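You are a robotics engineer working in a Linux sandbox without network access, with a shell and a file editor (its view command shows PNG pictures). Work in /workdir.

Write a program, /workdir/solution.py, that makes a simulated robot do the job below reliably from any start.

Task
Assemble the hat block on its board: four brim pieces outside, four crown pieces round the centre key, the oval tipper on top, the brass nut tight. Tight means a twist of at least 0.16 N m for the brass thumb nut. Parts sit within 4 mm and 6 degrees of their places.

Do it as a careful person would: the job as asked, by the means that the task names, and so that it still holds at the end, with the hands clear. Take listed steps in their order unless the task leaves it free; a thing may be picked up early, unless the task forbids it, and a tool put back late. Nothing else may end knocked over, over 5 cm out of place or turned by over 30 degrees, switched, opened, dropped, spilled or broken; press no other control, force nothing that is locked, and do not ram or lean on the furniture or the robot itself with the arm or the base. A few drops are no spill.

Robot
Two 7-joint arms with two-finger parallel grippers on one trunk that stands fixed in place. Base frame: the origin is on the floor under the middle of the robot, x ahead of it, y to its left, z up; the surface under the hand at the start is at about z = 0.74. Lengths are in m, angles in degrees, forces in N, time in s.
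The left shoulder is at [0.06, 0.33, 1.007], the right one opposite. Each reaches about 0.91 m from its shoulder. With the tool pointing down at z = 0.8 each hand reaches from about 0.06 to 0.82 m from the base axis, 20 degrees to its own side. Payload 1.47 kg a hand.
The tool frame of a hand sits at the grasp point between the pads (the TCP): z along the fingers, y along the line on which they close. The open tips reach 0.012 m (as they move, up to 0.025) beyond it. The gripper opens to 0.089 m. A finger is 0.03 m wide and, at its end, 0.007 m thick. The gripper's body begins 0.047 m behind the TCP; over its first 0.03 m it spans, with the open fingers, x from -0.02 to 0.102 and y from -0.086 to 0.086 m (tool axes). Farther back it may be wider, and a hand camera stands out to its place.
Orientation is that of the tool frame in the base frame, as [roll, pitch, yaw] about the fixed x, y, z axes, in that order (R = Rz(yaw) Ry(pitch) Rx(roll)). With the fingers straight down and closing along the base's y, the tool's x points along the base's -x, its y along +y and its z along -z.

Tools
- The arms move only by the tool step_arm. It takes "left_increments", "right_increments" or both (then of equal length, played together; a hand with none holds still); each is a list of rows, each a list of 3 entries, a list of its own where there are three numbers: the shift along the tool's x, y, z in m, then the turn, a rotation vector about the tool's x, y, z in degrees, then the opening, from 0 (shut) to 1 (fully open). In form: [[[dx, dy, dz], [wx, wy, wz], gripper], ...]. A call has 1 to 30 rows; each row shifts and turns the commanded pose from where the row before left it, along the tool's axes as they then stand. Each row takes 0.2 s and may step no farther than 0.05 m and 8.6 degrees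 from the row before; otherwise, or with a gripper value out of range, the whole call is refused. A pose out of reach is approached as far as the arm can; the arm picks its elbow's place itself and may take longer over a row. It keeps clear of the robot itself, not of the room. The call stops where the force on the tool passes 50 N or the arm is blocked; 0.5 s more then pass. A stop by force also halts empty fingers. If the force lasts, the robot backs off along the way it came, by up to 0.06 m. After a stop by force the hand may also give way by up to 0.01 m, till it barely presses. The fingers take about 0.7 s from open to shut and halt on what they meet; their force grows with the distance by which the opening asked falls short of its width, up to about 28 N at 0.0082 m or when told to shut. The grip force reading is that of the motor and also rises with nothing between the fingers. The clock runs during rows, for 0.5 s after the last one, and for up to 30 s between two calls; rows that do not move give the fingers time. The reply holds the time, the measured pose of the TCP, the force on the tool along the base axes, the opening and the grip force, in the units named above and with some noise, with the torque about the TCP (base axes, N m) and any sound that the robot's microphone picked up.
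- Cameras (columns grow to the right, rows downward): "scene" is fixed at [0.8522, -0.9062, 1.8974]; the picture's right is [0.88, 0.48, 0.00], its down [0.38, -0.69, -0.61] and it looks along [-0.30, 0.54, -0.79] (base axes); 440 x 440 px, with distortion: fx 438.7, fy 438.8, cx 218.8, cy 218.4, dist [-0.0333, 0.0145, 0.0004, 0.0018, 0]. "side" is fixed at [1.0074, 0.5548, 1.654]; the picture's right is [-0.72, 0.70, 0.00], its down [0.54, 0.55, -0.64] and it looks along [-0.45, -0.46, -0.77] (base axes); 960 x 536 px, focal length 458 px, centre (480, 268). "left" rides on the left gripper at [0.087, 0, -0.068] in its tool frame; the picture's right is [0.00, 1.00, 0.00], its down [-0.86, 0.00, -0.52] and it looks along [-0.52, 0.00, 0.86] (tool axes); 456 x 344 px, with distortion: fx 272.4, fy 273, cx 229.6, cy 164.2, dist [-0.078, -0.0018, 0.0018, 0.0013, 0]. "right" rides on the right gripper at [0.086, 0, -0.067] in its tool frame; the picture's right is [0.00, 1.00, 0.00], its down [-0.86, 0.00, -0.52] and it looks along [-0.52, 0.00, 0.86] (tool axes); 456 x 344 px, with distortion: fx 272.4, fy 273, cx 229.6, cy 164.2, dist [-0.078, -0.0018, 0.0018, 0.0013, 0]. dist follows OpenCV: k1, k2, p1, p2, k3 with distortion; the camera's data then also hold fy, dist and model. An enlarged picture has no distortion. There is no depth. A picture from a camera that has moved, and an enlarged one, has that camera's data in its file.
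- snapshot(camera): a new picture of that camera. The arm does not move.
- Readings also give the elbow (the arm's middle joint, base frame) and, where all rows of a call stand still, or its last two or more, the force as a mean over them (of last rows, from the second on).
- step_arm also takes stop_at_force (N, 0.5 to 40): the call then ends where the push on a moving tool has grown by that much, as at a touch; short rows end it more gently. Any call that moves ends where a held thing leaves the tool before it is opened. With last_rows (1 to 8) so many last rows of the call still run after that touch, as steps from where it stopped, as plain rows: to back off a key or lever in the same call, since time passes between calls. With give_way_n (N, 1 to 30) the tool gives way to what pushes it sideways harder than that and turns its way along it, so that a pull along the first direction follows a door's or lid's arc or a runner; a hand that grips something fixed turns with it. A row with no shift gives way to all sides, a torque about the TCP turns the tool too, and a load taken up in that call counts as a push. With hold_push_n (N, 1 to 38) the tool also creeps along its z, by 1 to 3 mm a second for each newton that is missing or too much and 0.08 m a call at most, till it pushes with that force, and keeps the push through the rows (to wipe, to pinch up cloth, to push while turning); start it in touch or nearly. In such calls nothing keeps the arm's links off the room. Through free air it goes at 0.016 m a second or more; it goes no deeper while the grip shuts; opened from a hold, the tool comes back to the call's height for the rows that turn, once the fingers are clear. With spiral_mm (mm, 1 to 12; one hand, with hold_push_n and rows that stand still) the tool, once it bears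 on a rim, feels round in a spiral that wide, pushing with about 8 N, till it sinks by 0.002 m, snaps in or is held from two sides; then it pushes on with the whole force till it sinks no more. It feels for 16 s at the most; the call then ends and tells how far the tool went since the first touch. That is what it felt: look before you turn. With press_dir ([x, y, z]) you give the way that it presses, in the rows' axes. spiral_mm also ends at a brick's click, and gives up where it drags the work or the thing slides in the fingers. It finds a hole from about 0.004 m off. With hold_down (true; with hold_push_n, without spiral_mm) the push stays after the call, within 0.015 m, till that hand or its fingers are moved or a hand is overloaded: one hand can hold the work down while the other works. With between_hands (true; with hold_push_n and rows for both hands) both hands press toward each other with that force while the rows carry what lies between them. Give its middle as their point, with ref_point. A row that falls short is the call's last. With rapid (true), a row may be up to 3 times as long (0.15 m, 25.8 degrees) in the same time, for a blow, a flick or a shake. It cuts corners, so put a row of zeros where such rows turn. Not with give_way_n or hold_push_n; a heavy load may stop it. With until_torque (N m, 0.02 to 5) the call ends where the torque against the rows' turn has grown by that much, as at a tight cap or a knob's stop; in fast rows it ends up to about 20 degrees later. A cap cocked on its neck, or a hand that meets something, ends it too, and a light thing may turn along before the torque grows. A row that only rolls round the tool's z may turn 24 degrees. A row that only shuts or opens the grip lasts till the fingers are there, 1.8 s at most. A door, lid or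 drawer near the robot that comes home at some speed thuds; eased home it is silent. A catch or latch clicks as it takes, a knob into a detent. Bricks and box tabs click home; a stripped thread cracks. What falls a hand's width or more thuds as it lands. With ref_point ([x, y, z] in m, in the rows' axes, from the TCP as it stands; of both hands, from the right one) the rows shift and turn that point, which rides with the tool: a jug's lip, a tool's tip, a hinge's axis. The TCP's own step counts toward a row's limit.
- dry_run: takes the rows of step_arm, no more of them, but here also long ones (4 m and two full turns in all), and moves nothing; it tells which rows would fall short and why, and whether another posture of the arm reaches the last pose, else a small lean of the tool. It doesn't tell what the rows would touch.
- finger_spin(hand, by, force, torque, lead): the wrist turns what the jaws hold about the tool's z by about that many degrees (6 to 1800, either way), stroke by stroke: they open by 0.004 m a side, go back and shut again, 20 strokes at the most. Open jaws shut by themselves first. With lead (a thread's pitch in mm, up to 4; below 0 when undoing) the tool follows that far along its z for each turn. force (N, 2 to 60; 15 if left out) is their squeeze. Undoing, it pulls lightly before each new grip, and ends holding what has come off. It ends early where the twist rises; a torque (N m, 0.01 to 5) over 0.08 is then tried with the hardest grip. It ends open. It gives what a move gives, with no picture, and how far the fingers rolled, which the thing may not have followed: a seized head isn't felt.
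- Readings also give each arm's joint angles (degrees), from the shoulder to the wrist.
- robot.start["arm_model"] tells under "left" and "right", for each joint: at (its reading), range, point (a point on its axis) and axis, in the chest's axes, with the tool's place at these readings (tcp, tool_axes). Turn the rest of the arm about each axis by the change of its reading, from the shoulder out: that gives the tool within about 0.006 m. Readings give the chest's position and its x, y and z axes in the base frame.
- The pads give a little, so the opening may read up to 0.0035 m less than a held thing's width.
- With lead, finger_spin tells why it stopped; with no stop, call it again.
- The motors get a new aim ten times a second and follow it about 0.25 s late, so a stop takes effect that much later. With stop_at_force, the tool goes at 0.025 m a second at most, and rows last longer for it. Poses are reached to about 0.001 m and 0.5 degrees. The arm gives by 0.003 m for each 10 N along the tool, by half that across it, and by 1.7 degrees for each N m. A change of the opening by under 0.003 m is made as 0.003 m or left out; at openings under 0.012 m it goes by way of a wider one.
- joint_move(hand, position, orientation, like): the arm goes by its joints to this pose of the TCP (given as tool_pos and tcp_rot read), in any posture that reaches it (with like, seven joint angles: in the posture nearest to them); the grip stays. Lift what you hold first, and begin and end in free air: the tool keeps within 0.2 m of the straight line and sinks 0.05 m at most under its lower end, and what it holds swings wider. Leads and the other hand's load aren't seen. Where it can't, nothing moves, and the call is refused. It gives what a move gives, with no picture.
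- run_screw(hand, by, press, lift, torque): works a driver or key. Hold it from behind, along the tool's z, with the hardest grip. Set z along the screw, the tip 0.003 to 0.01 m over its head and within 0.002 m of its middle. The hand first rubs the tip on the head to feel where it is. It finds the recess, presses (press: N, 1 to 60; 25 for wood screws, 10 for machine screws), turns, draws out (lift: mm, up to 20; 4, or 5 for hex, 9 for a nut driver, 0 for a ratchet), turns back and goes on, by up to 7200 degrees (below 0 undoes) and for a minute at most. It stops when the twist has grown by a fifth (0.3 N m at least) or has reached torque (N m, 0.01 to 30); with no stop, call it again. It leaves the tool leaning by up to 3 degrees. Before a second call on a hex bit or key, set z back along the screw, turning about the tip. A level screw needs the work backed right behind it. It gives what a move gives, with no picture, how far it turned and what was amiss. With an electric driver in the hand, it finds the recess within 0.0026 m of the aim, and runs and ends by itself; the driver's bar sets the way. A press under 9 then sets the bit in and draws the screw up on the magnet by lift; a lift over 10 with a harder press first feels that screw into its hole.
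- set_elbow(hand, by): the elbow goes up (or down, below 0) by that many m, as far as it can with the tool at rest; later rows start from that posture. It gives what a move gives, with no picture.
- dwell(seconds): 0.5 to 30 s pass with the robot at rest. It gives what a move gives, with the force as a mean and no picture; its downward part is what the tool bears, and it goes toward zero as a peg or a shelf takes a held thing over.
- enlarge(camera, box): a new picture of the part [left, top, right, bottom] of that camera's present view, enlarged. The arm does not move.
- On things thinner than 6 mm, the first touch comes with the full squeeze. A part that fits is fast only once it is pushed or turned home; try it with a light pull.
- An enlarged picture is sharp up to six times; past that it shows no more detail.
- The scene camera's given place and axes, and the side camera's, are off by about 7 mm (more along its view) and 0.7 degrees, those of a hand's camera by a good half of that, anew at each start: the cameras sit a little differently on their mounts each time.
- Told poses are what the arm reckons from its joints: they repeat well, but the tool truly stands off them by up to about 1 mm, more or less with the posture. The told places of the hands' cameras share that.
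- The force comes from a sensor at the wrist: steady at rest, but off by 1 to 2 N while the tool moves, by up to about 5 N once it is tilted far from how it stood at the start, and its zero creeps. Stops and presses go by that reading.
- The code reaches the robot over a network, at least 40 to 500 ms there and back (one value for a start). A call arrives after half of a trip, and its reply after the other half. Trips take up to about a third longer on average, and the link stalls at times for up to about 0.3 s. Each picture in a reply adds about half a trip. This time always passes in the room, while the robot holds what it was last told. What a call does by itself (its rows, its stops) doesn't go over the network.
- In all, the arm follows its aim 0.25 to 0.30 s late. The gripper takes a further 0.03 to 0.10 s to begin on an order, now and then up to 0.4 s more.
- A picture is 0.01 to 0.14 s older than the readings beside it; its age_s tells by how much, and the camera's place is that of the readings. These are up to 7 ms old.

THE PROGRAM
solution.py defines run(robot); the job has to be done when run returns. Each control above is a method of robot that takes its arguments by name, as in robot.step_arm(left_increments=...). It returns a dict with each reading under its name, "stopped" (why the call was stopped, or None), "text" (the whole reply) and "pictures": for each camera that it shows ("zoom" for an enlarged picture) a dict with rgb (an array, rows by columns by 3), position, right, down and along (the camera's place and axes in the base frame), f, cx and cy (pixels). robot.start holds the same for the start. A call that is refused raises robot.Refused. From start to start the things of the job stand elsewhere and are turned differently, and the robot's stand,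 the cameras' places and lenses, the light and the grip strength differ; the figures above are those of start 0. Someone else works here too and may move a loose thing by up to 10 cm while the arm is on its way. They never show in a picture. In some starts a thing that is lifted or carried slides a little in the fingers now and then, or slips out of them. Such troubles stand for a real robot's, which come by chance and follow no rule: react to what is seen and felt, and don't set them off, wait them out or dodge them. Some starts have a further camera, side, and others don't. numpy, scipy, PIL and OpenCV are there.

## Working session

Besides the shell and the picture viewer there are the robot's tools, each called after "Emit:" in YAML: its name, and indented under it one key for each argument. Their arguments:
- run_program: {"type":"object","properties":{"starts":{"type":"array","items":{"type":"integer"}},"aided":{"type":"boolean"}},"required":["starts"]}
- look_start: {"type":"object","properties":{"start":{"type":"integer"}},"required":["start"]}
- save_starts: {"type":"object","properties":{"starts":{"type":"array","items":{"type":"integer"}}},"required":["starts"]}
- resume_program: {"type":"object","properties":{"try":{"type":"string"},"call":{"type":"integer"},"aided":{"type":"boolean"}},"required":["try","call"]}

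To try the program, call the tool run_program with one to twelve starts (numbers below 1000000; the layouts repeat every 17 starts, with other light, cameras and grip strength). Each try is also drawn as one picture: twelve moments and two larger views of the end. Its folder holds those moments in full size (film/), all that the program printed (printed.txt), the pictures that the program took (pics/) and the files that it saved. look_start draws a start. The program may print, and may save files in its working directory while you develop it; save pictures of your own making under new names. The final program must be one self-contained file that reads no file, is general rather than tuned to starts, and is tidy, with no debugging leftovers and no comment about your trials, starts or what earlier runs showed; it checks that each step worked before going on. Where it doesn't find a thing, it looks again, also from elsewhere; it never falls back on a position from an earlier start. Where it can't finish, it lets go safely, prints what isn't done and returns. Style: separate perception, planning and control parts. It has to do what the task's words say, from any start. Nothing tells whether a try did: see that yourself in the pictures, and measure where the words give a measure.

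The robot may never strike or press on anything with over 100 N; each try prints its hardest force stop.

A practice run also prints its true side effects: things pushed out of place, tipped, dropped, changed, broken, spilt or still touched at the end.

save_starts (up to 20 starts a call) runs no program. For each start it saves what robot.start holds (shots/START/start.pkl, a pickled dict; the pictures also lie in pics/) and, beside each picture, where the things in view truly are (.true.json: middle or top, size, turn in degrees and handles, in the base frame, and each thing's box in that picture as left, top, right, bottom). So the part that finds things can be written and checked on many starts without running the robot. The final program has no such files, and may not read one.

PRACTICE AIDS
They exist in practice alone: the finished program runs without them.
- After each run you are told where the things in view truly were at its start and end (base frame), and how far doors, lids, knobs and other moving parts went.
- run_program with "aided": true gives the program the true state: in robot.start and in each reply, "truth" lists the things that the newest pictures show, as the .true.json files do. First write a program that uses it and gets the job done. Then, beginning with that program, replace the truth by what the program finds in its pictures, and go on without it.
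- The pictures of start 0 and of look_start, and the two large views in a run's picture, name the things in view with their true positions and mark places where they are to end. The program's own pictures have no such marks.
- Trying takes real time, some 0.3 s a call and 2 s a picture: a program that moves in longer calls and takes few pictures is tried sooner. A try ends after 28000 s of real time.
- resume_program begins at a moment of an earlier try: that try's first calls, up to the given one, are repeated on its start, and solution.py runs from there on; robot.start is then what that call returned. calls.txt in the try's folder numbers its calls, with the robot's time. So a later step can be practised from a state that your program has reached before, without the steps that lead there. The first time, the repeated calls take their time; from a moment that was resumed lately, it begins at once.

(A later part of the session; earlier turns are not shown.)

```bash
cd /workdir && cat src/3_planning.py
```

```text
# ======================================================================================
# Planning
# ======================================================================================

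SHOULDERS = {"left": np.array([0.06, 0.33, 1.007]), "right": np.array([0.06, -0.33, 1.007])}
SIDES = {"left": 1, "right": -1}
UPPER_ARM, FOREARM, WRIST_OFFSET, TOOL_LENGTH = 0.2977, 0.3512, 0.076, 0.247
ARM_FOLDED = 0.135
TWIST_LIMIT = 150 * DEG
STEEPEST = 46 * DEG
TRAVEL_Z = TABLE_Z + 0.18


def heading_of(hand, point):
    x, y = point[:2] - SHOULDERS[hand][:2]
    return np.arctan2(y, x)


def wrist_span(hand, pose):
    """The vector from the shoulder to the wrist, and how far the last joint is twisted."""
    axis = pose[:3, 2]
    flange = pose[:3, 3] - TOOL_LENGTH * axis - SHOULDERS[hand]
    out = flange - 0.15 * UP
    out = unit(out - (out @ axis) * axis)
    twist = np.arctan2(np.cross(pose[:3, 0], out) @ axis, out @ pose[:3, 0])
    return flange - WRIST_OFFSET * out, twist


def reach_to_spare(hand, pose):
    """How far a tool pose lies within the arm's reach; negative where it is out of it."""
    span, twist = wrist_span(hand, pose)
    if abs(twist) > TWIST_LIMIT:
        return -1.0
    length = np.linalg.norm(span)
    return min(UPPER_ARM + FOREARM - length, length - ARM_FOLDED, np.linalg.norm(span[:2]) - ARM_FOLDED + 0.025)


def pulled_in(hand, pose, spare=0.012):
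    """The pose, moved level towards or away from the shoulder as far as it takes to be in reach."""
    for _ in range(4):
        span = wrist_span(hand, pose)[0]
        longest = np.sqrt(max((UPPER_ARM + FOREARM - spare) ** 2 - span[2] ** 2, 0.04))
        shortest = np.sqrt(max((ARM_FOLDED + 0.005) ** 2 - span[2] ** 2, (ARM_FOLDED - 0.02) ** 2))
        length = np.linalg.norm(span[:2])
        pose = shifted(pose, unit(span * (1, 1, 0)) * (np.clip(length, shortest, longest) - length))
    return pose


def posture(hand, pose):
    """Rough joint angles, in degrees, that reach a tool pose with the elbow up."""
    span, twist = wrist_span(hand, pose)
    length = np.clip(np.linalg.norm(span), 0.14, UPPER_ARM + FOREARM - 0.001)
    elbow = np.arccos((UPPER_ARM ** 2 + FOREARM ** 2 - length ** 2) / (2 * UPPER_ARM * FOREARM))
    lift = np.arccos((UPPER_ARM ** 2 + length ** 2 - FOREARM ** 2) / (2 * UPPER_ARM * length))
    shoulder = np.arctan2(np.hypot(*span[:2]), span[2]) - lift - 10.2 * DEG
    bend = 202.9 * DEG - elbow
    lean = np.arctan2(pose[:2, 2] @ unit(span[:2]), -pose[2, 2])
    heading = np.arctan2(span[1], span[0])
    side = SIDES[hand]
    return np.array([-side * heading, shoulder, 0, bend, 0, np.pi - shoulder - bend - lean, side * twist]) / DEG


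def swing(hand, start, end, shares):
    """Poses on the way from start to end, round the shoulder and never through the last joint's stop."""
    def polar(pose):
        yaw, tilt = split_turn(pose)
        heading = heading_of(hand, pose[:3, 3])
        radius = np.linalg.norm(pose[:2, 3] - SHOULDERS[hand][:2])
        return np.r_[radius, heading, pose[2, 3], wrap(yaw - heading), tilt]

    first, last = polar(start), polar(end)
    poses = []
    for radius, heading, z, twist, *tilt in first + np.outer(shares, last - first):
        x, y = SHOULDERS[hand][:2] + radius * np.array([np.cos(heading), np.sin(heading)])
        poses.append(tool_pose((x, y, z), heading + twist) @ make_pose(turn=tilt))
    return poses


def rise(hand, pose, load=None):
    """The corners of the way up to where the gripper, and a load given in its frame, pass over everything.

    It leads straight up as far as the arm reaches, and from there at a slant.
    """
    points = gripper_solid(0).vertices if load is None else np.r_[gripper_solid(0).vertices, load.corners]
    height = TRAVEL_Z - apply(pose, points)[:, 2].min()
    if height < 2 * MM:
        return []
    top = pulled_in(hand, shifted(pose, height * UP), 0.005 + 0.05 * height)
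    if np.linalg.norm((top - pose)[:2, 3]) < MM:
        return [top]
    steps = (shifted(pose, step * UP) for step in np.arange(5 * MM, height, 5 * MM))
    return [[pose, *itertools.takewhile(lambda step: reach_to_spare(hand, step) > 6 * MM, steps)][-1], top]


def along(corners, stride):
    """Poses at short intervals on the straight ways between poses that are turned alike."""
    yield corners[0]
    for start, end in zip(corners, corners[1:]):
        count = int(pose_gap(start, end)[0] / stride) + 1
        yield from (start + (end - start) * step / count for step in range(1, count + 1))


def parking(hand):
    return tool_pose((0.27, 0.58 * SIDES[hand], 1.1), 50 * DEG * SIDES[hand])


def viewpoint(hand, target, distance, twist, pitch=CAMERA_LEAN):
    """A tool pose from which the hand's camera looks at a point; at full pitch it looks straight down."""
    pose = tool_pose((0, 0, 0), heading_of(hand, np.asarray(target)) + twist, pitch)
    sight = apply(pose, CAMERA_SIGHT)
    return pulled_in(hand, shifted(pose, target - distance * sight - apply(pose, CAMERA_IN_TOOL)), 0.03)


def survey_views(hand, round_number=0):
    """Viewpoints that cover a hand's half of the table; each round has other ones."""
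    side = SIDES[hand]
    stations = ((0.34, 0.47, 0.48, 65, 31), (0.62, 0.50, 0.48, -30, 31), (0.70, 0.25, 0.46, 25, 31),
                (0.48, 0.33, 0.38, 0, 31), (0.40, 0.10, 0.46, -70, 31), (0.44, 0.22, 0.42, -135, 5),
                (0.50, 0.28, 0.42, 125, 5))
    jitter = np.random.default_rng(round_number).uniform(-1, 1, (len(stations), 3)) * (round_number > 0)
    return [viewpoint(hand, (x + 0.08 * dx, side * (y + 0.1 * dy), TABLE_Z), distance,
                      side * np.clip(twist + 30 * turn, -135, 135) * DEG, pitch * DEG)
            for (x, y, distance, twist, pitch), (dx, dy, turn) in zip(stations, jitter)]


def views_around(hand, point, laden):
    """Viewpoints round a point of the table; with a level tool for a hand that holds something."""
    stations = ((-50, 0), (0, 0), (50, 0)) if laden else ((-115, -3), (-35, -3), (0, 31), (45, -3), (115, -3))
    return [viewpoint(hand, (point[0], point[1], TABLE_Z + 0.02), 0.42, twist * DEG, pitch * DEG)
            for twist, pitch in stations]


def overview(hand, scene):
    """A viewpoint over the board that shows all of it."""
    target = scene.board.pose[:3, 3] + 0.025 * UP
    views = [viewpoint(hand, target, 0.36, twist * DEG, pitch * DEG) for pitch in (31, 22, 12) for twist in (0, 90, -90)]
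    misses = [np.linalg.norm(np.cross(apply(inverse(view), target) - CAMERA_IN_TOOL, CAMERA_SIGHT)) for view in views]
    return views[np.argmin(np.maximum(misses, 0.02))]


def nearest_hand(point):
    return min(HANDS, key=lambda hand: np.linalg.norm(point[:2] - SHOULDERS[hand][:2]))


class Grip:
    """A way to hold a part: the tool's pose and the pinched faces' normal in the part's frame, and the width there."""

    def __init__(self, pose, width, cost=0.0, normal=None):
        self.pose, self.width, self.cost = pose, width, cost
        self.normal = pose[:3, 1] if normal is None else np.array(normal)

    def way_out(self, thing):
        """The shift, upwards along the pinched faces, that takes the fingertips clear of the part."""
        normal = thing.pose[:3, :3] @ self.normal
        way = unit(UP - normal[2] * normal)
        tips = apply(thing.pose @ self.pose, gripper_solid(self.width).tips)
        return way * np.clip((thing.corners @ way).max() - (tips @ way).min() + 4 * MM, 0.04, 0.07)


def grip_sites(shape):
    """Where an upright part can be pinched: middle, closing direction, width, heights of tips and wall, cost."""
    if shape in (LONG_BRIM, SHORT_BRIM):
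        a, b = (BRIM_INNER + BRIM_WIDTH / 2 - 0.5) * MM
        for off in (0, 8, -8, 16, -16, 22, -22):
            t = (off + (90 if shape is LONG_BRIM else 0)) * DEG
            middle = np.array([a * np.cos(t), b * np.sin(t)]) - shape.seat[:2]
            yield middle, np.arctan2(a * np.sin(t), b * np.cos(t)), 51 * MM, 9.7 * MM, 20 * MM, abs(off) / 16
    elif shape is SHORT_CROWN:
        yield (-4 * MM, 0), np.pi / 2, 54.7 * MM, 60 * MM, 95 * MM, 0
    elif shape is LONG_CROWN:
        for x in (0, 13.8, -13.8):
            yield (x * MM, 2.9 * MM), np.pi / 2, 52.8 * MM, 45.5 * MM, 100 * MM, abs(x) / 40
    elif shape is KEY:
        yield (0, 0), np.pi / 2, 21.6 * MM, 102.8 * MM, 117 * MM, 0
        yield (0, 0), 0, 29.6 * MM, 102.8 * MM, 117 * MM, 0.2
    elif shape is TIPPER:
        yield (0, 0), np.pi / 2, 52 * MM, 3 * MM, 13 * MM, 0
    else:
        for closing in np.arange(0, np.pi, np.pi / 8):
            yield (0, 0), closing, 38.2 * MM, 4 * MM, 17.5 * MM, 0


def pinch(middle, closing, width, tips, wall, pitch, roll=0.0):
    """The tool pose whose pads reach down to the given height and bear on the wall about its middle."""
    pose = tool_pose((0, 0, 0), closing - np.pi / 2, pitch, roll)
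    x, z = np.meshgrid(np.linspace(-PAD_HALF_WIDTH, PAD_HALF_WIDTH, 31), tip_reach(width) - np.arange(38) * MM)
    pad = apply(pose, np.c_[x.ravel(), np.zeros(x.size), z.ravel()])
    lift = tips + abs(np.sin(roll)) * (width / 2 + 8 * MM) - pad[:, 2].min()
    bearing = pad[pad[:, 2] <= pad[:, 2].min() + wall - tips].mean(axis=0)
    return shifted(pose, (middle[0] - bearing[0], middle[1] - bearing[1], lift))


def palm_clear(shape, pose, margin):
    skin = gripper_solid(0.05).skin
    return shape.distance(apply(pose, skin[skin[:, 2] < -0.045][::3])).min() > margin


@lru_cache(maxsize=None)
def grips_for(shape, fetching):
    """Grips on a part from its top. For fetching it, the tool may also lean sideways."""
    grips = []
    for middle, closing, width, tips, wall, cost in grip_sites(shape):
        pitches = (0,) if shape is NUT and not fetching else (0, 8, -8, 15, -15, 22, 30, 38)
        rolls = (0, 7, -7, 13, -13) if fetching else (0,)
        for flip, pitch, roll in itertools.product((0, np.pi), pitches, rolls):
            low = min(tips, 4 * MM) if roll and tips < 0.02 else tips
            pose = pinch(middle, closing + flip, width, low, wall, pitch * DEG, roll * DEG)
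            if palm_clear(shape, pose, 2 * MM):
                grips.append(Grip(pose, width, cost + abs(pitch) / 20 + (pitch / 30) ** 2 + abs(roll) / 3,
                                  (np.cos(closing), np.sin(closing), 0)))
    return grips


@lru_cache(maxsize=None)
def grips_all_round(shape):
    """Grips on a tall part from all sides, for when it has fallen over."""
    lines = {KEY: [((0, 0, z), closing, width) for z in (50, 30, 70) for closing, width in ((0, 60), (90, 54))],
             SHORT_CROWN: [((0, 0, 45), 90, 54.7), ((0, 0, 25), 90, 54.7), ((1.7, 0, 35), 0, 66.3)],
             LONG_CROWN: [((x, 2.9, 40), 90, 52.8) for x in (0, 14, -14)]}
    grips = []
    for (middle, closing, width), flip, pitch in itertools.product(lines.get(shape, ()), (0, 180), range(0, 360, 15)):
        for back in (0, 10, 20, 28):
            pose = tool_pose(np.array(middle) * MM, (closing + flip - 90) * DEG, pitch * DEG) @ make_pose(-back * MM * UP)
            if palm_clear(shape, pose, 8 * MM):
                grips.append(Grip(pose, width * MM, back / 15 + abs(middle[2] - 45) / 25))
    return grips


def clear_of(obstacles, points, margin):
    return points[:, 2].min() > TABLE_Z + 1.5 * MM and all(thing.distance(points) >= margin for thing in obstacles)


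def nearby(obstacles, pose):
    return [thing for thing in obstacles if np.linalg.norm((thing.middle - pose[:3, 3])[:2]) < thing.shape.radius + 0.25]


def passable(hand, tool, gap, obstacles, load, margin, way_out):
    """Whether the gripper can stand at a pose and leave it, at first by this shift, with its load if it has one."""
    corners = [tool, shifted(tool, way_out)]
    if min(reach_to_spare(hand, pose) for pose in corners) < 6 * MM:
        return False
    near, corners = nearby(obstacles, tool), corners + rise(hand, corners[1], load)
    if not all(clear_of(near, apply(pose, gripper_solid(gap).skin), margin) for pose in along(corners, 0.02)):
        return False
    slant = corners[-2:] if load and len(corners) == 4 else []
    return not slant or all(thing.distance(apply(pose, load.skin)) > 2.5 * MM or pose_gap(pose, slant[0])[0] < 4 * MM
                            for pose in along(slant, 5 * MM) for thing in near)


def opening_for(hand, thing, grip, obstacles, cramped):
    """The opening with which the fingers can come down on a part, or None if there is no way."""
    tool, load = thing.pose @ grip.pose, Thing(thing.shape, inverse(grip.pose))
    others = [other for other in obstacles if other is not thing]
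    for spare, margin in ((11, 3), (6, 3), (4, 2), (2.5, 0.7))[:4 if cramped else 2]:
        gap = min(grip.width + 2 * spare * MM, FULL_GAP)
        if passable(hand, tool, gap, others, load, margin * MM, grip.way_out(thing)):
            return gap
    return None


def hover_height(shape):
    """How far above its seat a part is clear of all that it has to fit into."""
    return {KEY: SPINDLE_TOP - FLOOR + 6, TIPPER: 40, NUT: 22}.get(shape, 29) * MM


def way_in(shape, seat):
    """Poses that lead a part from its hovering place into its seat.

    Pieces that go between two others come down further out and close in from the side, which eases
    those into place. Crown pieces end against the lip, which leaves the most room for the key; the long
    ones lean outwards on their outer foot so that the gripper's body passes the spindle.
    """
    hover = hover_height(shape) / MM
    way = {LONG_CROWN: ((2.8, hover), (2.8, 11), (-0.3, 10), (0, 9), (0, 3), (0.5, 2), (0.5, 0)),
           SHORT_BRIM: ((8, hover), (8, 11), (-0.3, 10), (0, 9), (0, 0)),
           NUT: ((0, hover), (0, 15), (0, THREAD_START)),
           SHORT_CROWN: ((-0.4, hover), (-0.4, 12), (-0.4, 3), (0.9, 2), (0.9, 0)),
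           KEY: ((0, hover), (0, hover - 14), (0, 106), (0, 92), (0, 50), (0, 8), (0, 0))
           }.get(shape, ((0, hover), (0, 11), (0, 0)))
    lean = turned(np.eye(4), (-3 * DEG * (shape is LONG_CROWN), 0, 0), (0, shape.high[1], 0))
    outward = unit(shape.seat * (1, 1, 0))
    return [seat @ make_pose((out * outward + height * UP) * MM) @ lean for out, height in way]


RELEASE_SPARE = 2.5 * MM


def can_seat(hand, shape, grip, seat, scene, margin=0.7 * MM):
    """Whether a part that is held with this grip can be put on that seat; the nut also has to be spun there."""
    load = Thing(shape, inverse(grip.pose))
    tool = way_in(shape, seat)[-1] @ grip.pose
    if shape is NUT and (abs(wrist_span(hand, tool)[1]) > 60 * DEG or np.linalg.norm(load.middle[:2]) > 3 * MM
                         or slant_of(grip.pose) > 4 * DEG):
        return False
    return passable(hand, tool, grip.width + 2 * RELEASE_SPARE, scene.things, load, margin, hover_height(shape) * UP)


def strain(hand, pose):
    """A cost for working near the end of the arm's reach or of its last joint's range, or across the chest."""
    twist, inward = abs(wrist_span(hand, pose)[1]), -SIDES[hand] * heading_of(hand, pose[:3, 3])
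    return (max(0, 1 - reach_to_spare(hand, pose) / 0.03) + 0.3 * (twist / TWIST_LIMIT) ** 4
            + max(0, inward - 58 * DEG) / (4 * DEG))


class Move:
    """A plan to take a part with a hand and bring it to a goal: its seat, or a place on the table."""

    def __init__(self, hand, thing, grip, opening, goal, seating):
        self.hand, self.thing, self.grip, self.opening = hand, thing, grip, opening
        self.goal, self.seating = goal, seating
        self.means = hand, grip


def takes(thing, fetching, failures):
    """Each hand and grip that reach a part, with a cost that grows with their past failures."""
    grips = grips_for(thing.shape, fetching) + (grips_all_round(thing.shape) if fetching and not thing.standing else [])
    for hand, grip in itertools.product(HANDS, grips):
        tool = thing.pose @ grip.pose
        in_view = tool[2, :3] @ CAMERA_SIGHT < -0.45
        if failures[hand, grip] < 3 and in_view and slant_of(tool) < STEEPEST and reach_to_spare(hand, tool) > 0:
            cost = grip.cost + strain(hand, tool) + 0.3 * (hand != nearest_hand(thing.middle))
            yield cost + max(0, failures[hand, grip] - 1) + slant_of(tool) / (25 * DEG) * (not thing.standing), hand, grip


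def plan_seating(scene, things, failures, cramped=False):
    """The best way to bring one of these parts straight to a seat, or None."""
    options = [(cost + strain(hand, seat @ grip.pose), hand, thing, grip, seat)
               for thing in things for seat in scene.free_seats(thing.shape)
               for cost, hand, grip in takes(thing, False, failures) if reach_to_spare(hand, seat @ grip.pose) > 0]
    for _, hand, thing, grip, seat in sorted(options, key=lambda option: option[0]):
        if can_seat(hand, thing.shape, grip, seat, scene.without(thing)):
            opening = opening_for(hand, thing, grip, scene.things, cramped)
            if opening:
                return Move(hand, thing, grip, opening, seat, True)
    return None


def within_haunts(scene, points, margin):
    """Which points lie by this margin inside the area where things have stood, and so surely on the table."""
    area = ConvexHull(np.concatenate(scene.haunts)).equations
    return (points[:, :2] @ area[:, :2].T + area[:, 2]).max(axis=1) < -margin


def free_places(scene, size, near):
    """Points of the table with this much room round them, the nearest first."""
    spots = np.mgrid[0.25:0.8:0.03, -0.6:0.6:0.03].reshape(2, -1).T
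    spots = spots[within_haunts(scene, spots, 0.6 * size)]
    for thing in scene.things:
        outline = ConvexHull(thing.corners[:, :2]).equations
        spots = spots[(spots @ outline[:, :2].T + outline[:, 2]).max(axis=1) > size + 0.015]
    return spots[np.argsort(np.linalg.norm(spots - near[:2], axis=1))]


def resting(shape, pose):
    """The pose moved so that the shape rests on the level of the table with its middle over the origin."""
    thing = Thing(shape, pose)
    return shifted(pose, -np.r_[thing.middle[:2], thing.raised])


def places_to_put(scene, hand, grip, stance):
    """Poses on the table, well within the hand's reach, at which it can put down a thing in its stance."""
    rest, load = resting(stance.shape, stance.pose), Thing(stance.shape, inverse(grip.pose))
    size = np.linalg.norm(apply(rest, stance.shape.vertices)[:, :2], axis=1).max()
    tool = rest @ grip.pose
    if slant_of(tool) > STEEPEST or not clear_of((), apply(tool, gripper_solid(grip.width + 0.014).skin), 0):
        return
    for spot in free_places(scene, size, (scene.board.middle + SHOULDERS[hand]) / 2)[:120:3]:
        for twist in (0, 45, -45, 90, -90, 130, -130):
            place = flat_pose(*spot, 0, heading_of(hand, spot) + twist * DEG - split_turn(tool)[0]) @ rest
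            if passable(hand, place @ grip.pose, grip.width + 0.014, scene.things, load, 3 * MM, 0.03 * UP):
                yield place


def stances(thing):
    """The ways in which a part could be put down, the best first: upright, on the nearest side, or as it is."""
    poses = [np.eye(4)] if lean_of(thing.pose) < 20 * DEG else [np.eye(4), squared(thing.pose), thing.pose]
    return [Thing(thing.shape, pose) for pose in poses]


def handy_place(scene, hand, grip, stance, wanted=()):
    """A place for a part in the hand from which it can be dealt with, or else a wanted one can; or None."""
    for place in itertools.islice(places_to_put(scene, hand, grip, stance), 60):
        thing = Thing(stance.shape, place)
        after = scene.supposing(thing)
        if wanted:
            handy = any(itertools.islice(direct_moves(after, wanted, Counter(), True), 1 + len(wanted)))
        else:
            handy = (plan_seating(after, [thing], Counter()) if thing.standing
                     else lean_of(place) > 120 * DEG or plan_tipping(after, thing, Counter(), False))
        if handy:
            return place
    return None


def plan_shift(scene, thing, failures, cramped, wanted=()):
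    """A way to move a part to a handy place on the table, or None."""
    ranked = sorted(takes(thing, True, failures), key=lambda option: option[0])
    for stance in stances(thing):
        fitting = ((hand, grip) for _, hand, grip in ranked if slant_of(stance.pose @ grip.pose) < STEEPEST)
        options = ((hand, grip, opening_for(hand, thing, grip, scene.things, cramped)) for hand, grip in fitting)
        for hand, grip, opening in itertools.islice((option for option in options if option[2]), 4):
            place = handy_place(scene.without(thing), hand, grip, stance, wanted)
            if place is not None:
                return Move(hand, thing, grip, opening, place, False)
    return None


class Stroke:
    """A plan to move a part that cannot be gripped by bearing on it with the fingertips.

    Each leg is a push to be kept up, in newtons, and the tool's poses; the first is where the tips touch the part.
    """

    GAP = 0.02

    def __init__(self, hand, thing, legs, kind):
        self.hand, self.thing, self.legs = hand, thing, legs
        self.means = hand, kind


def plan_stroke(scene, thing, touch, way, lean, legs, kind, failures, margin):
    """The best way for the fingertips to stay on a part while they lead it along, or None.

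    The tool leans the way it goes. Touch is the stretch of the part that the tips bear on, from their
    trailing edge forwards. Each leg is a push and the poses that the part goes through.
    """
    gripper, options = gripper_solid(Stroke.GAP), []
    others = nearby([other for other in scene.things if other is not thing], thing.pose)
    stages = [Thing(thing.shape, pose) for _, poses in legs for pose in poses]
    across = np.cross(UP, way)
    for hand, flip, slant in itertools.product(HANDS, (1, -1), (0, 10, 20, -10)):
        outward = unit((thing.middle - SHOULDERS[hand]) * (1, 1, 0))
        tilt = make_pose(turn=np.cross(UP, lean * way - slant * DEG * (outward - bool(lean) * (outward @ way) * way)))
        tool = tilt @ tool_pose((0, 0, 0), np.arctan2(*(flip * way)[1::-1]))
        stretch = np.array([point + side * across for point in touch for side in (-0.014, 0.014)])
        spots = apply(inverse(stages[0].pose), stretch)
        tips = apply(tilt, stretch - touch[0] - PAD_HALF_WIDTH * way - tip_reach(Stroke.GAP) * UP)
        tool_legs = [(push, [shifted(tool, max(apply(pose, spots) - tips, key=UP.dot)) for pose in poses])
                     for push, poses in legs]
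        cost = abs(slant) / 8 + 0.3 * (flip < 0) + strain(hand, tool_legs[0][1][0]) + failures[hand, kind]
        if sum(failures[either, kind] for either in HANDS) < 2:
            options.append((cost, hand, tool_legs))
    body = gripper.skin[gripper.skin[:, 2] < -0.04]
    for _, hand, tool_legs in sorted(options, key=lambda option: option[0]):
        path = [pose for _, poses in tool_legs for pose in poses]
        if (all(passable(hand, pose, Stroke.GAP, others, None, margin, 0.03 * UP) for pose in (path[0], path[-1]))
                and all(clear_of(others, apply(pose, gripper.skin), margin) and stage.distance(apply(pose, body)) > MM
                        for pose, stage in zip(path[::2], stages[::2]))):
            return Stroke(hand, thing, tool_legs, kind)
    return None


def laid_flat(thing):
    """The part as it would rest on the table on the side that is nearest to facing down."""
    return Thing(thing.shape, shifted(resting(thing.shape, squared(thing.pose)), thing.middle * (1, 1, 0)))


def plan_tipping(scene, thing, failures, cramped):
    """A way to stand a fallen part up: bear on the upper rim of its underside and draw that over the lower rim.

    The fingertips aim below the rim, so that the arm's give makes them press: hard at first, for the
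    friction, and lightly once the part is well up and its lower rim slides in under it.
    """
    flat = laid_flat(thing)
    distance, angle = thing.offset_from(flat.pose)
    if abs(lean_of(flat.pose) - np.pi / 2) > DEG or distance > 7 * MM or angle > 25 * DEG:
        return None
    way, underside = -flat.pose[:3, 2], flat.skin[thing.shape.skin[:, 2] < 0.1 * MM]
    rim, pivot = (underside[abs(underside[:, 2] - end) < 1.5 * MM].mean(axis=0)
                  for end in (underside[:, 2].max(), underside[:, 2].min()))

    def tipped(degrees, depth, slide):
        return shifted(turned(flat.pose, np.cross(UP, way) * degrees * DEG, pivot), -(depth * UP + slide * way) * MM)

    others = nearby([other for other in scene.things if other is not thing], thing.pose)
    sweeps = [Thing(thing.shape, tipped(degrees, -3, degrees / 10)).skin for degrees in (35, 60, 90)]
    if not (clear_of(others, np.concatenate(sweeps), 0 if cramped else 4 * MM)
            and within_haunts(scene, sweeps[-1], -0.02).all()):
        return None
    over = [tipped(*stage) for stage in zip((0, 0, 0, 5, 10, 16, 22, 30, 38, 49, 60, 76, 80),
                                            (0, 7, 14, 14, 14, 13, 12, 8, 5, 3, 2, 1, 9),
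                                            (0, 0, 0, 0, 0, 0, 0, 0, 1, 2, 4, 6, 6))]
    away = [tipped(80, 4, -1), tipped(80, 0, -9)]
    return plan_stroke(scene, thing, (rim - 10 * MM * way, rim), way, 5 * DEG, [(0, over), (0, away)], "tipping",
                       failures, 0 if cramped else 3 * MM)


def plan_dragging(scene, thing, failures):
    """A way to drag a fallen part off what it lies on, or to where there is room to stand it up."""
    top = thing.skin[np.linalg.norm((thing.skin - thing.middle)[:, :2], axis=1) < 0.015]
    summit = np.r_[thing.middle[:2], top[:, 2].max()]
    rest = scene.without(thing)
    others = nearby(rest.things, thing.pose)
    for length, heading in itertools.product((0.04, 0.07, 0.1, 0.14, 0.18, 0.23), np.arange(0, 360, 30) * DEG):
        way = np.array([np.cos(heading), np.sin(heading), 0])
        after = Thing(thing.shape, shifted(laid_flat(thing).pose, length * way))
        room = [min((other.distance(thing.skin + way * step) for other in others), default=1)
                for step in np.arange(0, length, 0.01)]
        if (min(room) > min(room[0], 3 * MM) - 3 * MM and clear_of(rest.things, after.skin + 3 * MM * UP, 8 * MM)
                and within_haunts(scene, after.corners, -0.01).all()
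                and (after.standing or plan_tipping(rest.supposing(after), after, Counter(), False))):
            poses = [shifted(thing.pose, way * step) for step in np.arange(0, length + 5 * MM, 4 * MM)]
            legs = [(15, poses[start:start + 25]) for start in range(0, len(poses), 25)]
            touch = summit + np.outer((-1, 1), PAD_HALF_WIDTH * way)
            stroke = plan_stroke(scene, thing, touch, way, 0, legs, "dragging", failures, 2 * MM)
            if stroke:
                return stroke
    return None


def direct_moves(scene, things, failures, cramped):
    """Moves that seat one of these parts or bring it nearer to that, the best first; None stands for each that fails."""
    due = [thing for thing in things if len(scene.mounted) >= PARTS.index(thing.shape)]
    yield plan_seating(scene, due, failures, cramped)
    for thing in things:
        yield plan_tipping(scene, thing, failures, cramped)
    for thing in things:
        yield plan_shift(scene, thing, failures, cramped)
        yield None if thing.standing else plan_dragging(scene, thing, failures)


def possible_moves(scene, shape, failures):
    """Moves towards mounting a part of this shape, the most direct first; None stands for each that fails.

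    A loose part that lies on the board is dealt with first. Last comes clearing other parts out of the way.
    """
    strays = [thing for thing in scene.loose if not thing.standing and scene.board.distance(thing.skin) < 0.025]
    things = strays or [thing for thing in scene.loose if thing.shape is shape]
    for cramped in (False, True):
        yield from direct_moves(scene, things, failures, cramped)
    for other in scene.loose:
        if other not in things and any(direct_moves(scene.without(other), things, failures, False)):
            yield plan_shift(scene, other, failures, True, wanted=things)
    last = max(scene.mounted, key=lambda thing: PARTS.index(thing.shape), default=None)
    if last and last.shape is not NUT and (strays or PARTS.index(last.shape) > PARTS.index(shape)):
        yield plan_shift(scene, last, failures, True)
```

```bash
cd /workdir && cat src/4_control.py
```

```text
# ======================================================================================
# Control
# ======================================================================================

TIGHTENING_TORQUE = 0.25
NUT_GAP = 0.06


class Arm:
    """One arm with its gripper and its camera."""

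    def __init__(self, rig, hand):
        self.rig, self.robot, self.hand = rig, rig.robot, hand
        self.camera = Camera()
        self.opening = min(1.0, self.gap / FULL_GAP)
        self.load = None
        self.aim = self.pose

    @property
    def pose(self):
        turn = Rotation.from_euler("xyz", self.rig.readings[self.hand + "_tcp_rot"], degrees=True)
        return make_pose(self.rig.readings[self.hand + "_tool_pos"], turn.as_rotvec())

    @property
    def gap(self):
        return self.rig.readings[self.hand + "_finger_gap"]

    def downward(self):
        return (-UP @ self.aim[:3, :3]).tolist()

    def held(self):
        """The load as a thing in the base frame, in a list; an empty list without one."""
        return [Thing(self.load.shape, self.pose @ self.load.pose)] if self.load else []

    def call(self, tool, **arguments):
        """Calls one of the robot's tools that move. Returns why it stopped, or None."""
        try:
            reply = getattr(self.robot, tool)(**arguments)
        except self.robot.Refused as refusal:
            raise Trouble(f"the robot refused a move ({refusal})") from None
        self.rig.readings.update(reply)
        self.aim = self.pose
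        stopped = reply["stopped"]
        if self.load and self.gap > 0.012 and "left the tool" in (stopped or ""):
            self.step([self.aim] * 3)
        if self.load and self.gap < 0.012:
            self.load = None
            raise Trouble("the part left the fingers")
        return stopped

    def step(self, poses, **options):
        """Steps through poses. The arm's aim is kept track of, as it is steadier than the pose reached."""
        steps = [inverse(first) @ second for first, second in zip([self.aim, *poses], poses)]
        rows = [[step[:3, 3].tolist(), (turn_between(np.eye(4), step) / DEG).tolist(), self.opening] for step in steps]
        trust = min(1.0, 0.4 + pose_gap(self.aim, poses[-1])[0] / 0.05)
        stopped = self.call("step_arm", **{self.hand + "_increments": rows}, **options)
        distance, angle = pose_gap(self.pose, poses[-1])
        if not stopped and distance < 3 * MM and angle < 0.8 * DEG:
            self.aim = trued(shifted(poses[-1], trust * (self.pose - poses[-1])[:3, 3]))
        return stopped

    def _rows_needed(self, target, stride, turn):
        path = swing(self.hand, self.aim, target, np.linspace(0, 1, 9))
        distance, angle = np.sum([pose_gap(first, second) for first, second in zip(path, path[1:])], axis=0)
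        return max(1, int(np.ceil(max(distance / stride, angle / turn))))

    def glide(self, target):
        """Moves through free air, starting and ending gently."""
        stride, turn = (0.02, 5 * DEG) if self.load else (0.03, 5.3 * DEG)
        legs = (self._rows_needed(target, stride, turn) + 27) // 28
        for end in swing(self.hand, self.aim, target, np.arange(1, legs + 1) / legs):
            shares = np.linspace(0, 1, min(self._rows_needed(end, stride, turn) + 1, 30) + 1)[1:]
            stopped = self.step(swing(self.hand, self.aim, end, shares ** 2 * (3 - 2 * shares)))
            if stopped:
                raise Trouble(f"a move was stopped ({stopped})")
        if pose_gap(self.pose, target)[0] > 0.012:
            raise Trouble("the hand fell short of its aim")

    def feel(self, target, stride=4 * MM, force=5.0):
        """Moves slowly until it gets there or touches something. Returns whether it touched."""
        legs = (self._rows_needed(target, stride, 2 * DEG) + 28) // 29
        for end in swing(self.hand, self.aim, target, np.arange(1, legs + 1) / legs):
            count = min(self._rows_needed(end, stride, 2 * DEG), 30)
            stopped = self.step(swing(self.hand, self.aim, end, np.arange(1, count + 1) / count), stop_at_force=force)
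            if stopped and "force" not in stopped:
                raise Trouble(f"a move was stopped ({stopped})")
            if stopped:
                return True
        return False

    def creep(self, target):
        """Moves slowly through a space that ought to be free."""
        if self.feel(target):
            raise Touch("the hand touched something on its way")
        if pose_gap(self.pose, target)[0] > 6 * MM:
            raise Trouble("the hand fell short of its aim")

    def wiggle(self):
        """Bears down lightly, feels round in a small spiral and straightens up. Returns whether the load sank."""
        before = self.pose
        self.step([self.aim], hold_push_n=7, spiral_mm=3, press_dir=self.downward())
        self.aim = self.pose
        self.feel(turned(self.aim, turn_between(self.aim, before), self.held()[0].pose[:3, 3]))
        return self.pose[2, 3] < before[2, 3] - 2.5 * MM

    def spin(self, degrees):
        """Turns the nut between the jaws along its thread and opens them. Returns whether it has become tight."""
        self.load = None
        stopped = self.call("finger_spin", hand=self.hand, by=degrees, force=15, torque=TIGHTENING_TORQUE,
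                            lead=float(np.copysign(THREAD_LEAD, degrees)))
        self.set_gap(NUT_GAP)
        return "torque" in (stopped or "")

    def square_up(self, target):
        """Turns the tool as exactly as it goes; a small error is shaken off by turning away and back."""
        for _ in range(4):
            miss = turn_between(self.pose, target)
            if np.linalg.norm(miss) < 0.22 * DEG:
                return
            away = turned(target, -unit(miss) * 0.8 * DEG, target[:3, 3])
            self.step([away, away, target], stop_at_force=5)

    def toward(self, goal):
        """The tool's aim, shifted without turning so that the middle of the load's underside is at a goal's."""
        lever = self.pose[:3, :3] @ self.load.pose[:3, 3]
        return shifted(self.aim, goal[:3, 3] - lever - self.aim[:3, 3])

    def jump(self, target):
        """Goes by the joints from one high pose to another, which also puts the elbow back up."""
        turn = Rotation.from_matrix(target[:3, :3]).as_euler("xyz", degrees=True)
        stopped = self.call("joint_move", hand=self.hand, position=target[:3, 3].tolist(), orientation=turn.tolist(),
                            like=posture(self.hand, target).tolist())
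        if stopped:
            raise Trouble(f"a move was stopped ({stopped})")

    def ascend(self):
        """Rises to where the hand and its load pass over everything."""
        for pose in rise(self.hand, self.pose, self.load):
            self.glide(pose)

    def travel(self, target):
        """Goes over everything to a high pose, or to the high pose above a low one. An empty hand opens."""
        self.rig.make_room(self)
        self.ascend()
        above = ([target] + rise(self.hand, target, self.load))[-1]
        if self.load:
            self.glide(above)
            return
        self.opening = 1.0
        try:
            self.glide(pulled_in(self.hand, shifted(self.pose, max(0, 1.0 - self.pose[2, 3]) * UP)))
            self.jump(pulled_in(self.hand, shifted(above, max(0, 1.0 - above[2, 3]) * UP), 0.02))
        except Trouble:
            self.glide(above)

    def descend(self, target):
        """Comes down from above to a pose near other things."""
        path = rise(self.hand, target, self.load)[::-1]
        for pose in path[:1]:
            self.glide(pose)
        for pose in [*path[1:], target]:
            self.creep(pose)

    def stroke(self, legs):
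        """Touches down at the first pose and follows the legs, each with its downward push."""
        start = legs[0][1][0]
        self.descend(shifted(start, 0.012 * UP))
        if not self.feel(shifted(start, -0.012 * UP), 1.5 * MM, 3):
            raise Trouble("the fingertips did not find the part")
        for push, poses in legs:
            sunk = (self.aim - start)[2, 3] * UP
            options = {"hold_push_n": push, "press_dir": self.downward()} if push else {}
            stopped = self.step([shifted(pose, sunk) for pose in poses], **options)
            if stopped:
                raise Trouble(f"a stroke was stopped ({stopped})")
            start = poses[-1]

    def set_gap(self, gap):
        self.opening = float(np.clip(gap / FULL_GAP, 0, 1))
        self.step([self.aim])

    def let_go(self, spare):
        self.load = None
        self.set_gap(self.gap + 2 * spare + 1.5 * MM)

    def look(self, detail=None, tiles=1, past_load=False):
        """A view from the hand's camera and, for points of detail, enlarged ones of them."""
        screens = [apply(self.pose, cloud) for cloud in gripper_solid(self.gap).in_view]
        screens += [apply(held.pose, cloud) for held in self.held() if past_load for cloud in held.shape.corners]
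        whole = View(self.camera, self.robot.snapshot(camera=self.hand)["pictures"][self.hand], screens)
        boxes = [] if detail is None else whole.boxes_round(detail, tiles)
        pictures = [self.robot.enlarge(camera=self.hand, box=box)["pictures"]["zoom"] for box in boxes]
        return [whole] + [View(self.camera, picture, screens) for picture in pictures]


class Rig:
    """The robot: its latest readings and its two arms, of which one works at a time."""

    def __init__(self, robot):
        self.robot, self.readings = robot, dict(robot.start)
        self.arms = {hand: Arm(self, hand) for hand in HANDS}

    def make_room(self, arm):
        for other in self.arms.values():
            if other is not arm:
                self.park(other)

    def park(self, arm):
        if pose_gap(arm.pose, parking(arm.hand))[0] > 0.03:
            arm.ascend()
            try:
                arm.jump(parking(arm.hand))
            except Trouble:
                arm.glide(parking(arm.hand))

    def tour(self, hand, viewpoints):
        """Pictures from as many of the viewpoints as the hand can get to."""
        arm, views = self.arms[hand], []
        for pose in viewpoints:
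            try:
                arm.travel(pose)
            except Trouble as trouble:
                print(f"A viewpoint was left out: {trouble}.")
            views += arm.look(past_load=True)
        return views
```

```bash
cd /workdir && cat src/5_job.py
```

```text
# ======================================================================================
# The job
# ======================================================================================

class Job:
    """Finds the parts and mounts them one by one, looking again whenever something is amiss."""

    PATIENCE = 16
    NUDGES = np.array([(0, 0, 0), (0, 0, 0), (0.8, 0, 0), (-0.8, 0, 0), (0, 0.8, 0), (0, -0.8, 0)]) * MM

    def __init__(self, robot):
        self.rig, self.scene = Rig(robot), Scene()
        self.arm, self.grip = self.rig.arms["right"], None
        self.failures = Counter()
        self.rounds = 0
        self.tight = False

    def work(self):
        """Goes on step by step until the nut is tight, taking stock anew after each trouble."""
        self.get_bearings()
        attempts, troubled, checked = Counter(), False, False
        while not self.tight:
            attempts[len(self.scene.mounted)] += 1
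            if attempts[len(self.scene.mounted)] > self.PATIENCE:
                raise Impasse("the work does not get any further")
            try:
                if troubled:
                    self.take_stock()
                if troubled or not checked:
                    self.inspect()
                troubled, checked = False, True
                self.advance()
            except Trouble as trouble:
                troubled = True
                print(f"Looking again, because {trouble}.")

    def advance(self):
        """Makes one move towards the finished hat block."""
        shapes = self.unmounted()
        if not shapes:
            self.tighten()
            return
        move = self.plan(shapes[0])
        self.arm = self.rig.arms[move.hand]
        self.failures[move.means] += 1
        if isinstance(move, Stroke):
            self.nudge(move)
            return
        self.take(move)
        if move.seating:
            self.seat(move.goal)
            self.failures.clear()
        else:
            self.put_down(move.goal)

    def unmounted(self):
        shapes = list(PARTS)
        for thing in self.scene.mounted:
            shapes.remove(thing.shape)
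        return shapes

    def finish(self):
        """Leaves the hands empty and clear of the work, and says what is not done."""
        steps = [self.put_aside] * 3 + [partial(self.rig.park, arm) for arm in self.rig.arms.values()]
        for step in steps:
            try:
                step()
            except Trouble as trouble:
                print(f"While clearing away, {trouble}.")
        for shape in self.unmounted():
            print(f"Not done: a {shape.name} is not on the board.")
        print("The hat block is assembled and its nut is tight." if self.tight else "Not done: the nut is not tight.")

    # Looking

    def survey(self):
        views = [view for hand in HANDS for view in self.rig.tour(hand, survey_views(hand, self.rounds))]
        self.rounds += 1
        return views

    def get_bearings(self):
        """Calibrates the hands' cameras on the things on the table and finds those things."""
        views = self.survey()
        for arm in self.rig.arms.values():
            arm.camera.tint = table_tint([view for view in views if view.camera is arm.camera])
        calibrate(views, guess_things(views, [LONG_BRIM, LONG_CROWN, SHORT_BRIM] * 2), (12, 9, 6, 4, 3, 2))
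        self.scene.update(views)
        calibrate(views, self.scene.things, (3, 2, 1.5, 1))
        if set(self.scene.missing()) - {HAT}:
            self.search()

    def look_around(self, point):
        """Looks at the table round a point from three sides. Returns whether the board's place is known."""
        arm = self.arm
        return self.scene.update(self.rig.tour(arm.hand, views_around(arm.hand, point, bool(arm.load))), arm.held())

    def search(self):
        """Looks over the whole table, each time from other places, until the board and the next part are found."""
        scene = self.scene
        for _ in range(3):
            board_known = scene.update(self.survey())
            for hint in scene.hints[:2]:
                if set(scene.missing()) - {HAT}:
                    self.arm = self.rig.arms[nearest_hand(hint)]
                    self.look_around(hint)
            missing = Counter(scene.missing())
            lacking = [shape for shape in self.unmounted()[:1] if missing[shape] == self.unmounted().count(shape)]
            if board_known and not lacking:
                return
        raise Impasse(f"the {lacking[0].name if board_known else BOARD.name} was not found")

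    def take_stock(self):
        """Frees the hand and finds out where everything is now."""
        point = self.arm.pose[:3, 3]
        self.put_aside()
        if not self.look_around(point) or set(self.scene.missing()) - {HAT}:
            self.search()

    def inspect(self, newest=None):
        """Checks from above that the board is where it was and that the parts on it are in their places.

        After a part was put in, it and its like may have shifted; after a trouble, any part may have.
        """
        scene = self.scene
        self.arm.travel(overview(self.arm.hand, scene))
        views = self.arm.look(scene.board.corners, tiles=2)
        shaken = [thing for thing in scene.mounted if thing is newest
                  or newest and {thing.shape, newest.shape} == {LONG_BRIM, SHORT_BRIM}]
        if not scene.measure_assembly(views, turn=0.3 if newest else 1 if scene.mounted else 3, shaken=shaken):
            raise Trouble("the board is not where it was")
        locked = scene.on_board(TIPPER)
        for thing in scene.mounted:
            if locked and thing.shape not in (TIPPER, NUT):
                continue
            sure = sureness(views, thing, scene.things)
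            if sure is not None and sure < 0.7 and thing.shape not in ON_SPINDLE:
                sure = scene.measure_part(views, thing)
            if sure is not None and sure < (0.2 if thing.shape in ON_SPINDLE and thing is not newest else 0.35):
                scene.forget(thing)
                raise Trouble(f"the {thing.shape.name} is not seen in its seat")
            if not (scene.sits_well(thing) if thing is newest else scene.sits_well(thing, 3.8 * MM, 5 * DEG)):
                scene.forget(thing)
                scene.loose.append(thing)
                print(f"The {thing.shape.name} does not sit well.")

    def plan(self, shape):
        if not any(thing.shape is shape for thing in self.scene.loose):
            self.search()
        move = next(filter(None, possible_moves(self.scene, shape, self.failures)), None)
        if not move:
            self.failures.clear()
            self.scene.loose = [thing for thing in self.scene.loose if thing.shape is not shape and thing.standing]
            raise Trouble(f"no way was found to take the {shape.name}")
        return move

    def look_closely(self, thing, spread=2.0, needed=False):
        """Measures a part from where the hand stands, and forgets it if it is no longer there."""
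        sure = self.scene.measure_part(self.arm.look(), thing, spread)
        if needed if sure is None else sure < LOOSE_SURE:
            self.scene.forget(thing)
            raise Trouble(f"the {thing.shape.name} is not where it was")

    def go_over(self, pose):
        self.arm.travel(pose)
        self.arm.glide(([pose] + rise(self.arm.hand, pose))[-1])

    # Handling

    def take(self, move):
        """Looks at the part from close by, grips it and lifts it."""
        arm, thing, grip = self.arm, move.thing, move.grip
        way_out, self.grip = grip.way_out(thing), grip
        self.go_over(shifted(thing.pose @ grip.pose, way_out))
        self.look_closely(thing)
        arm.set_gap(move.opening)
        arm.descend(shifted(thing.pose @ grip.pose, way_out))
        self.look_closely(thing, spread=0.4, needed=True)
        arm.creep(shifted(thing.pose @ grip.pose, way_out - 0.012 * unit(way_out)))
        arm.creep(thing.pose @ grip.pose)
        arm.set_gap(0)
        self.scene.forget(thing)
        if abs(arm.gap + 1.5 * MM - grip.width) > 5 * MM:
            arm.set_gap(move.opening)
            raise Trouble(f"the fingers did not close on the {thing.shape.name} as they should")
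        arm.load = Thing(thing.shape, inverse(arm.pose) @ thing.pose)
        arm.glide(shifted(arm.aim, 0.02 * UP))

    def nudge(self, stroke):
        """Tips a fallen part up or drags it, and looks how it lies then."""
        arm, thing, planned = self.arm, stroke.thing, stroke.thing.pose
        self.go_over(stroke.legs[0][1][0])
        self.look_closely(thing)
        arm.set_gap(Stroke.GAP)
        self.scene.forget(thing)
        arm.stroke([(push, [thing.pose @ inverse(planned) @ pose for pose in poses]) for push, poses in stroke.legs])
        self.take_stock()
        self.inspect()

    def check_load(self, views):
        """Measures how the part lies in the fingers. Returns whether it was made out there."""
        held, = self.arm.held()
        if measure_held(views, held, self.arm.pose, self.scene.things) < 0.35:
            return False
        self.arm.load.pose = inverse(self.arm.pose) @ held.pose
        return True

    def has_slid(self):
        """Looks whether the part has clearly moved in the fingers since it was last measured."""
        load = self.arm.load
        before = load.pose
        self.check_load(self.arm.look())
        if (np.array(load.offset_from(before)) > (2.5 * MM, 3 * DEG)).any():
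            return True
        load.pose = before
        return False

    def present_grip(self):
        return Grip(inverse(self.arm.load.pose), self.grip.width)

    def aim(self, goal):
        """Measures the part and the board from where the hand stands. Returns the seat, or None if the board has gone."""
        arm, shape = self.arm, self.arm.load.shape
        views = arm.look(np.r_[Thing(shape, goal).corners, arm.held()[0].corners])
        if not self.check_load(views):
            raise Trouble(f"the {shape.name} is not seen in the fingers")
        if not self.scene.measure_assembly(views, arm.held()):
            return None
        seat = self.nearest_seat(goal)
        if not can_seat(arm.hand, shape, self.present_grip(), seat, self.scene, margin=-1.5 * MM):
            raise Trouble(f"the {shape.name} has to be gripped anew")
        if shape is TIPPER:
            key = self.scene.on_board(KEY).pose
            seat = flat_pose(*key[:2, 3], seat[2, 3], yaw_of(seat) + wrap(2 * (yaw_of(key) - yaw_of(seat))) / 2)
        return seat

    def nearest_seat(self, goal):
        return min(self.scene.free_seats(self.arm.load.shape), key=lambda seat: sum(pose_gap(seat, goal)))

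    def hover(self, goal):
        """Carries the part to just above its seat, following the board if that was moved. Returns the seat."""
        arm, shape = self.arm, self.arm.load.shape
        for _ in range(4):
            try:
                for go in (arm.travel, arm.descend):
                    go(way_in(shape, goal)[0] @ inverse(arm.load.pose))
                    seat = self.aim(goal)
                    if seat is None:
                        goal = self.follow_board(goal)
                        break
                    goal = seat
                else:
                    return goal
            except Touch:
                print(f"The {shape.name} touched something on its way down; lifting it again.")
        raise Trouble(f"the {shape.name} could not be brought over its seat")

    def follow_board(self, goal):
        """Finds the board anew with a part in the hand. Returns where that seat is now."""
        arm, scene = self.arm, self.scene
        print("The board is not where it was.")
        if not self.look_around(scene.board.middle) or not arm.load:
            raise Trouble("the board is not where it was")
        scene.measure_assembly(arm.look(scene.board.corners, tiles=2), arm.held(), turn=3)
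        return self.nearest_seat(goal)

    def seat(self, goal):
        """Lowers the part in the hand into its seat, trying a little to each side if it does not go in."""
        arm, shape = self.arm, self.arm.load.shape
        goal = self.hover(goal)
        for nudge in self.NUDGES:
            top, *way = way_in(shape, goal @ make_pose(nudge))
            ready = shifted(top, -2 * MM * UP) @ inverse(arm.load.pose)
            arm.creep(ready)
            arm.square_up(ready)
            self.lower(way)
            self.check_load(arm.look())
            held, = arm.held()
            heights = held.corners[:, 2] - Thing(shape, way[-1]).corners[:, 2]
            if heights.mean() < 2.5 * MM and heights.max() < 5 * MM:
                place = (goal if shape in ON_SPINDLE else held.pose)[:2, 3]
                self.leave_seated(Thing(shape, flat_pose(*place, way[-1][2, 3] if shape is NUT else goal[2, 3],
                                                         yaw_of(held.pose))))
                return
            print(f"The {shape.name} did not go in; trying again.")
            arm.glide(arm.toward(top))
            goal = self.aim(goal)
            if goal is None:
                raise Trouble("the board is not where it was")
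        raise Trouble(f"the {shape.name} would not go into its seat")

    def lower(self, way):
        """Follows the way in until the part is down. Where it is held up, it feels round for the opening.

        A part that fits closely round another is first pressed harder, in case it only rubs.
        """
        arm, found = self.arm, np.zeros(3)

        def above(pose):
            return arm.held()[0].pose[2, 3] > pose[2, 3] + 1.8 * MM

        for pose in [*way[:-1], shifted(way[-1], -3 * MM * UP)]:
            pose = shifted(pose, found)
            if arm.toward(pose)[2, 3] > arm.pose[2, 3] + 2 * MM or not arm.feel(arm.toward(pose), 1.5 * MM, 4):
                continue
            if not above(way[-1]) or self.has_slid():
                return
            if arm.load.shape in (KEY, TIPPER):
                arm.feel(arm.toward(pose), 1.2 * MM, 9)
            if above(pose) and above(way[-1]):
                if not arm.wiggle():
                    return
                found += (arm.held()[0].pose - pose)[:3, 3] * (1, 1, 0)

    def leave_seated(self, thing):
        """Lets go of a part in its seat and checks it. The nut is given its first turn instead."""
        self.scene.mounted.append(thing)
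        if thing.shape is NUT:
            self.arm.spin(360)
            return
        self.withdraw(thing, RELEASE_SPARE)
        self.inspect(thing)

    def withdraw(self, thing, spare):
        """Opens the fingers a little and draws them off the part."""
        way_out = self.present_grip().way_out(thing)
        self.arm.let_go(spare)
        self.arm.creep(shifted(self.arm.aim, way_out))

    def put_down(self, place):
        """Sets the part in the hand down on the table."""
        arm, thing = self.arm, Thing(self.arm.load.shape, place)
        arm.travel(shifted(place @ inverse(arm.load.pose), 0.02 * UP))
        self.check_load(arm.look())
        tool = place @ inverse(arm.load.pose)
        arm.descend(shifted(tool, 0.05 * UP))
        if not arm.feel(shifted(tool, 0.01 * UP)):
            arm.feel(shifted(tool, -0.02 * UP), 1.5 * MM, 4)
        self.scene.add([thing])
        self.withdraw(thing, 6 * MM)

    def put_aside(self):
        """Puts down what a trouble has left in the hand, if possible where it can be taken anew."""
        arm, scene = self.arm, self.scene
        if arm.load:
            arm.ascend()
            self.check_load(arm.look())
            (held,), grip = arm.held(), self.present_grip()
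            handy = (handy_place(scene, arm.hand, grip, stance) for stance in stances(held))
            possible = (place for stance in stances(held) for place in places_to_put(scene, arm.hand, grip, stance))
            roomy = (shifted(resting(held.shape, held.pose), (*spot, 0)) for size in (held.shape.radius, 0.03, 0)
                     for spot in free_places(scene, size, held.middle))
            self.put_down(next(place for place in itertools.chain(handy, possible, roomy) if place is not None))

    def nut_height(self):
        """Measures how far the nut still has to go down the spindle."""
        nut = self.scene.on_board(NUT)
        height = self.scene.measure_nut(self.arm.look(nut.corners))
        if height is None:
            self.scene.forget(nut)
            raise Trouble("the nut is not on the spindle")
        return height

    def reach_for_nut(self):
        """Sets the open jaws round the nut on the spindle."""
        arm, nut = self.arm, self.scene.on_board(NUT)
        near = np.linalg.norm(arm.pose[:3, 3] - nut.middle) < 0.04
        position = nut.pose[:3, 3] + grips_for(NUT, False)[0].pose[2, 3] * UP
        tool = tool_pose(position, split_turn(arm.pose)[0] if near else heading_of(arm.hand, position))
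        if not near:
            arm.travel(tool)
            arm.set_gap(NUT_GAP)
            arm.descend(tool)
        elif pose_gap(arm.pose, tool)[0] > MM:
            arm.creep(tool)

    def tighten(self):
        """Runs the nut down until it is tight, measuring after each spell of turning how far it has come."""
        arm = self.arm
        self.reach_for_nut()
        for _ in range(6):
            height = self.nut_height()
            self.reach_for_nut()
            if arm.spin(int(np.clip(360 * height / (THREAD_LEAD * MM) + 700, 700, 1300))):
                break
        else:
            raise Trouble("the nut does not get tight")
        if self.nut_height() > 2.5 * MM:
            arm.spin(-720)
            raise Trouble("the nut bound before it was down")
        arm.creep(shifted(arm.aim, 0.04 * UP))
        self.inspect()
        self.tight = True


def run(robot):
    job = Job(robot)
    try:
        job.work()
    except Impasse as impasse:
        print(f"Giving up, because {impasse}.")
    finally:
        job.finish()
```

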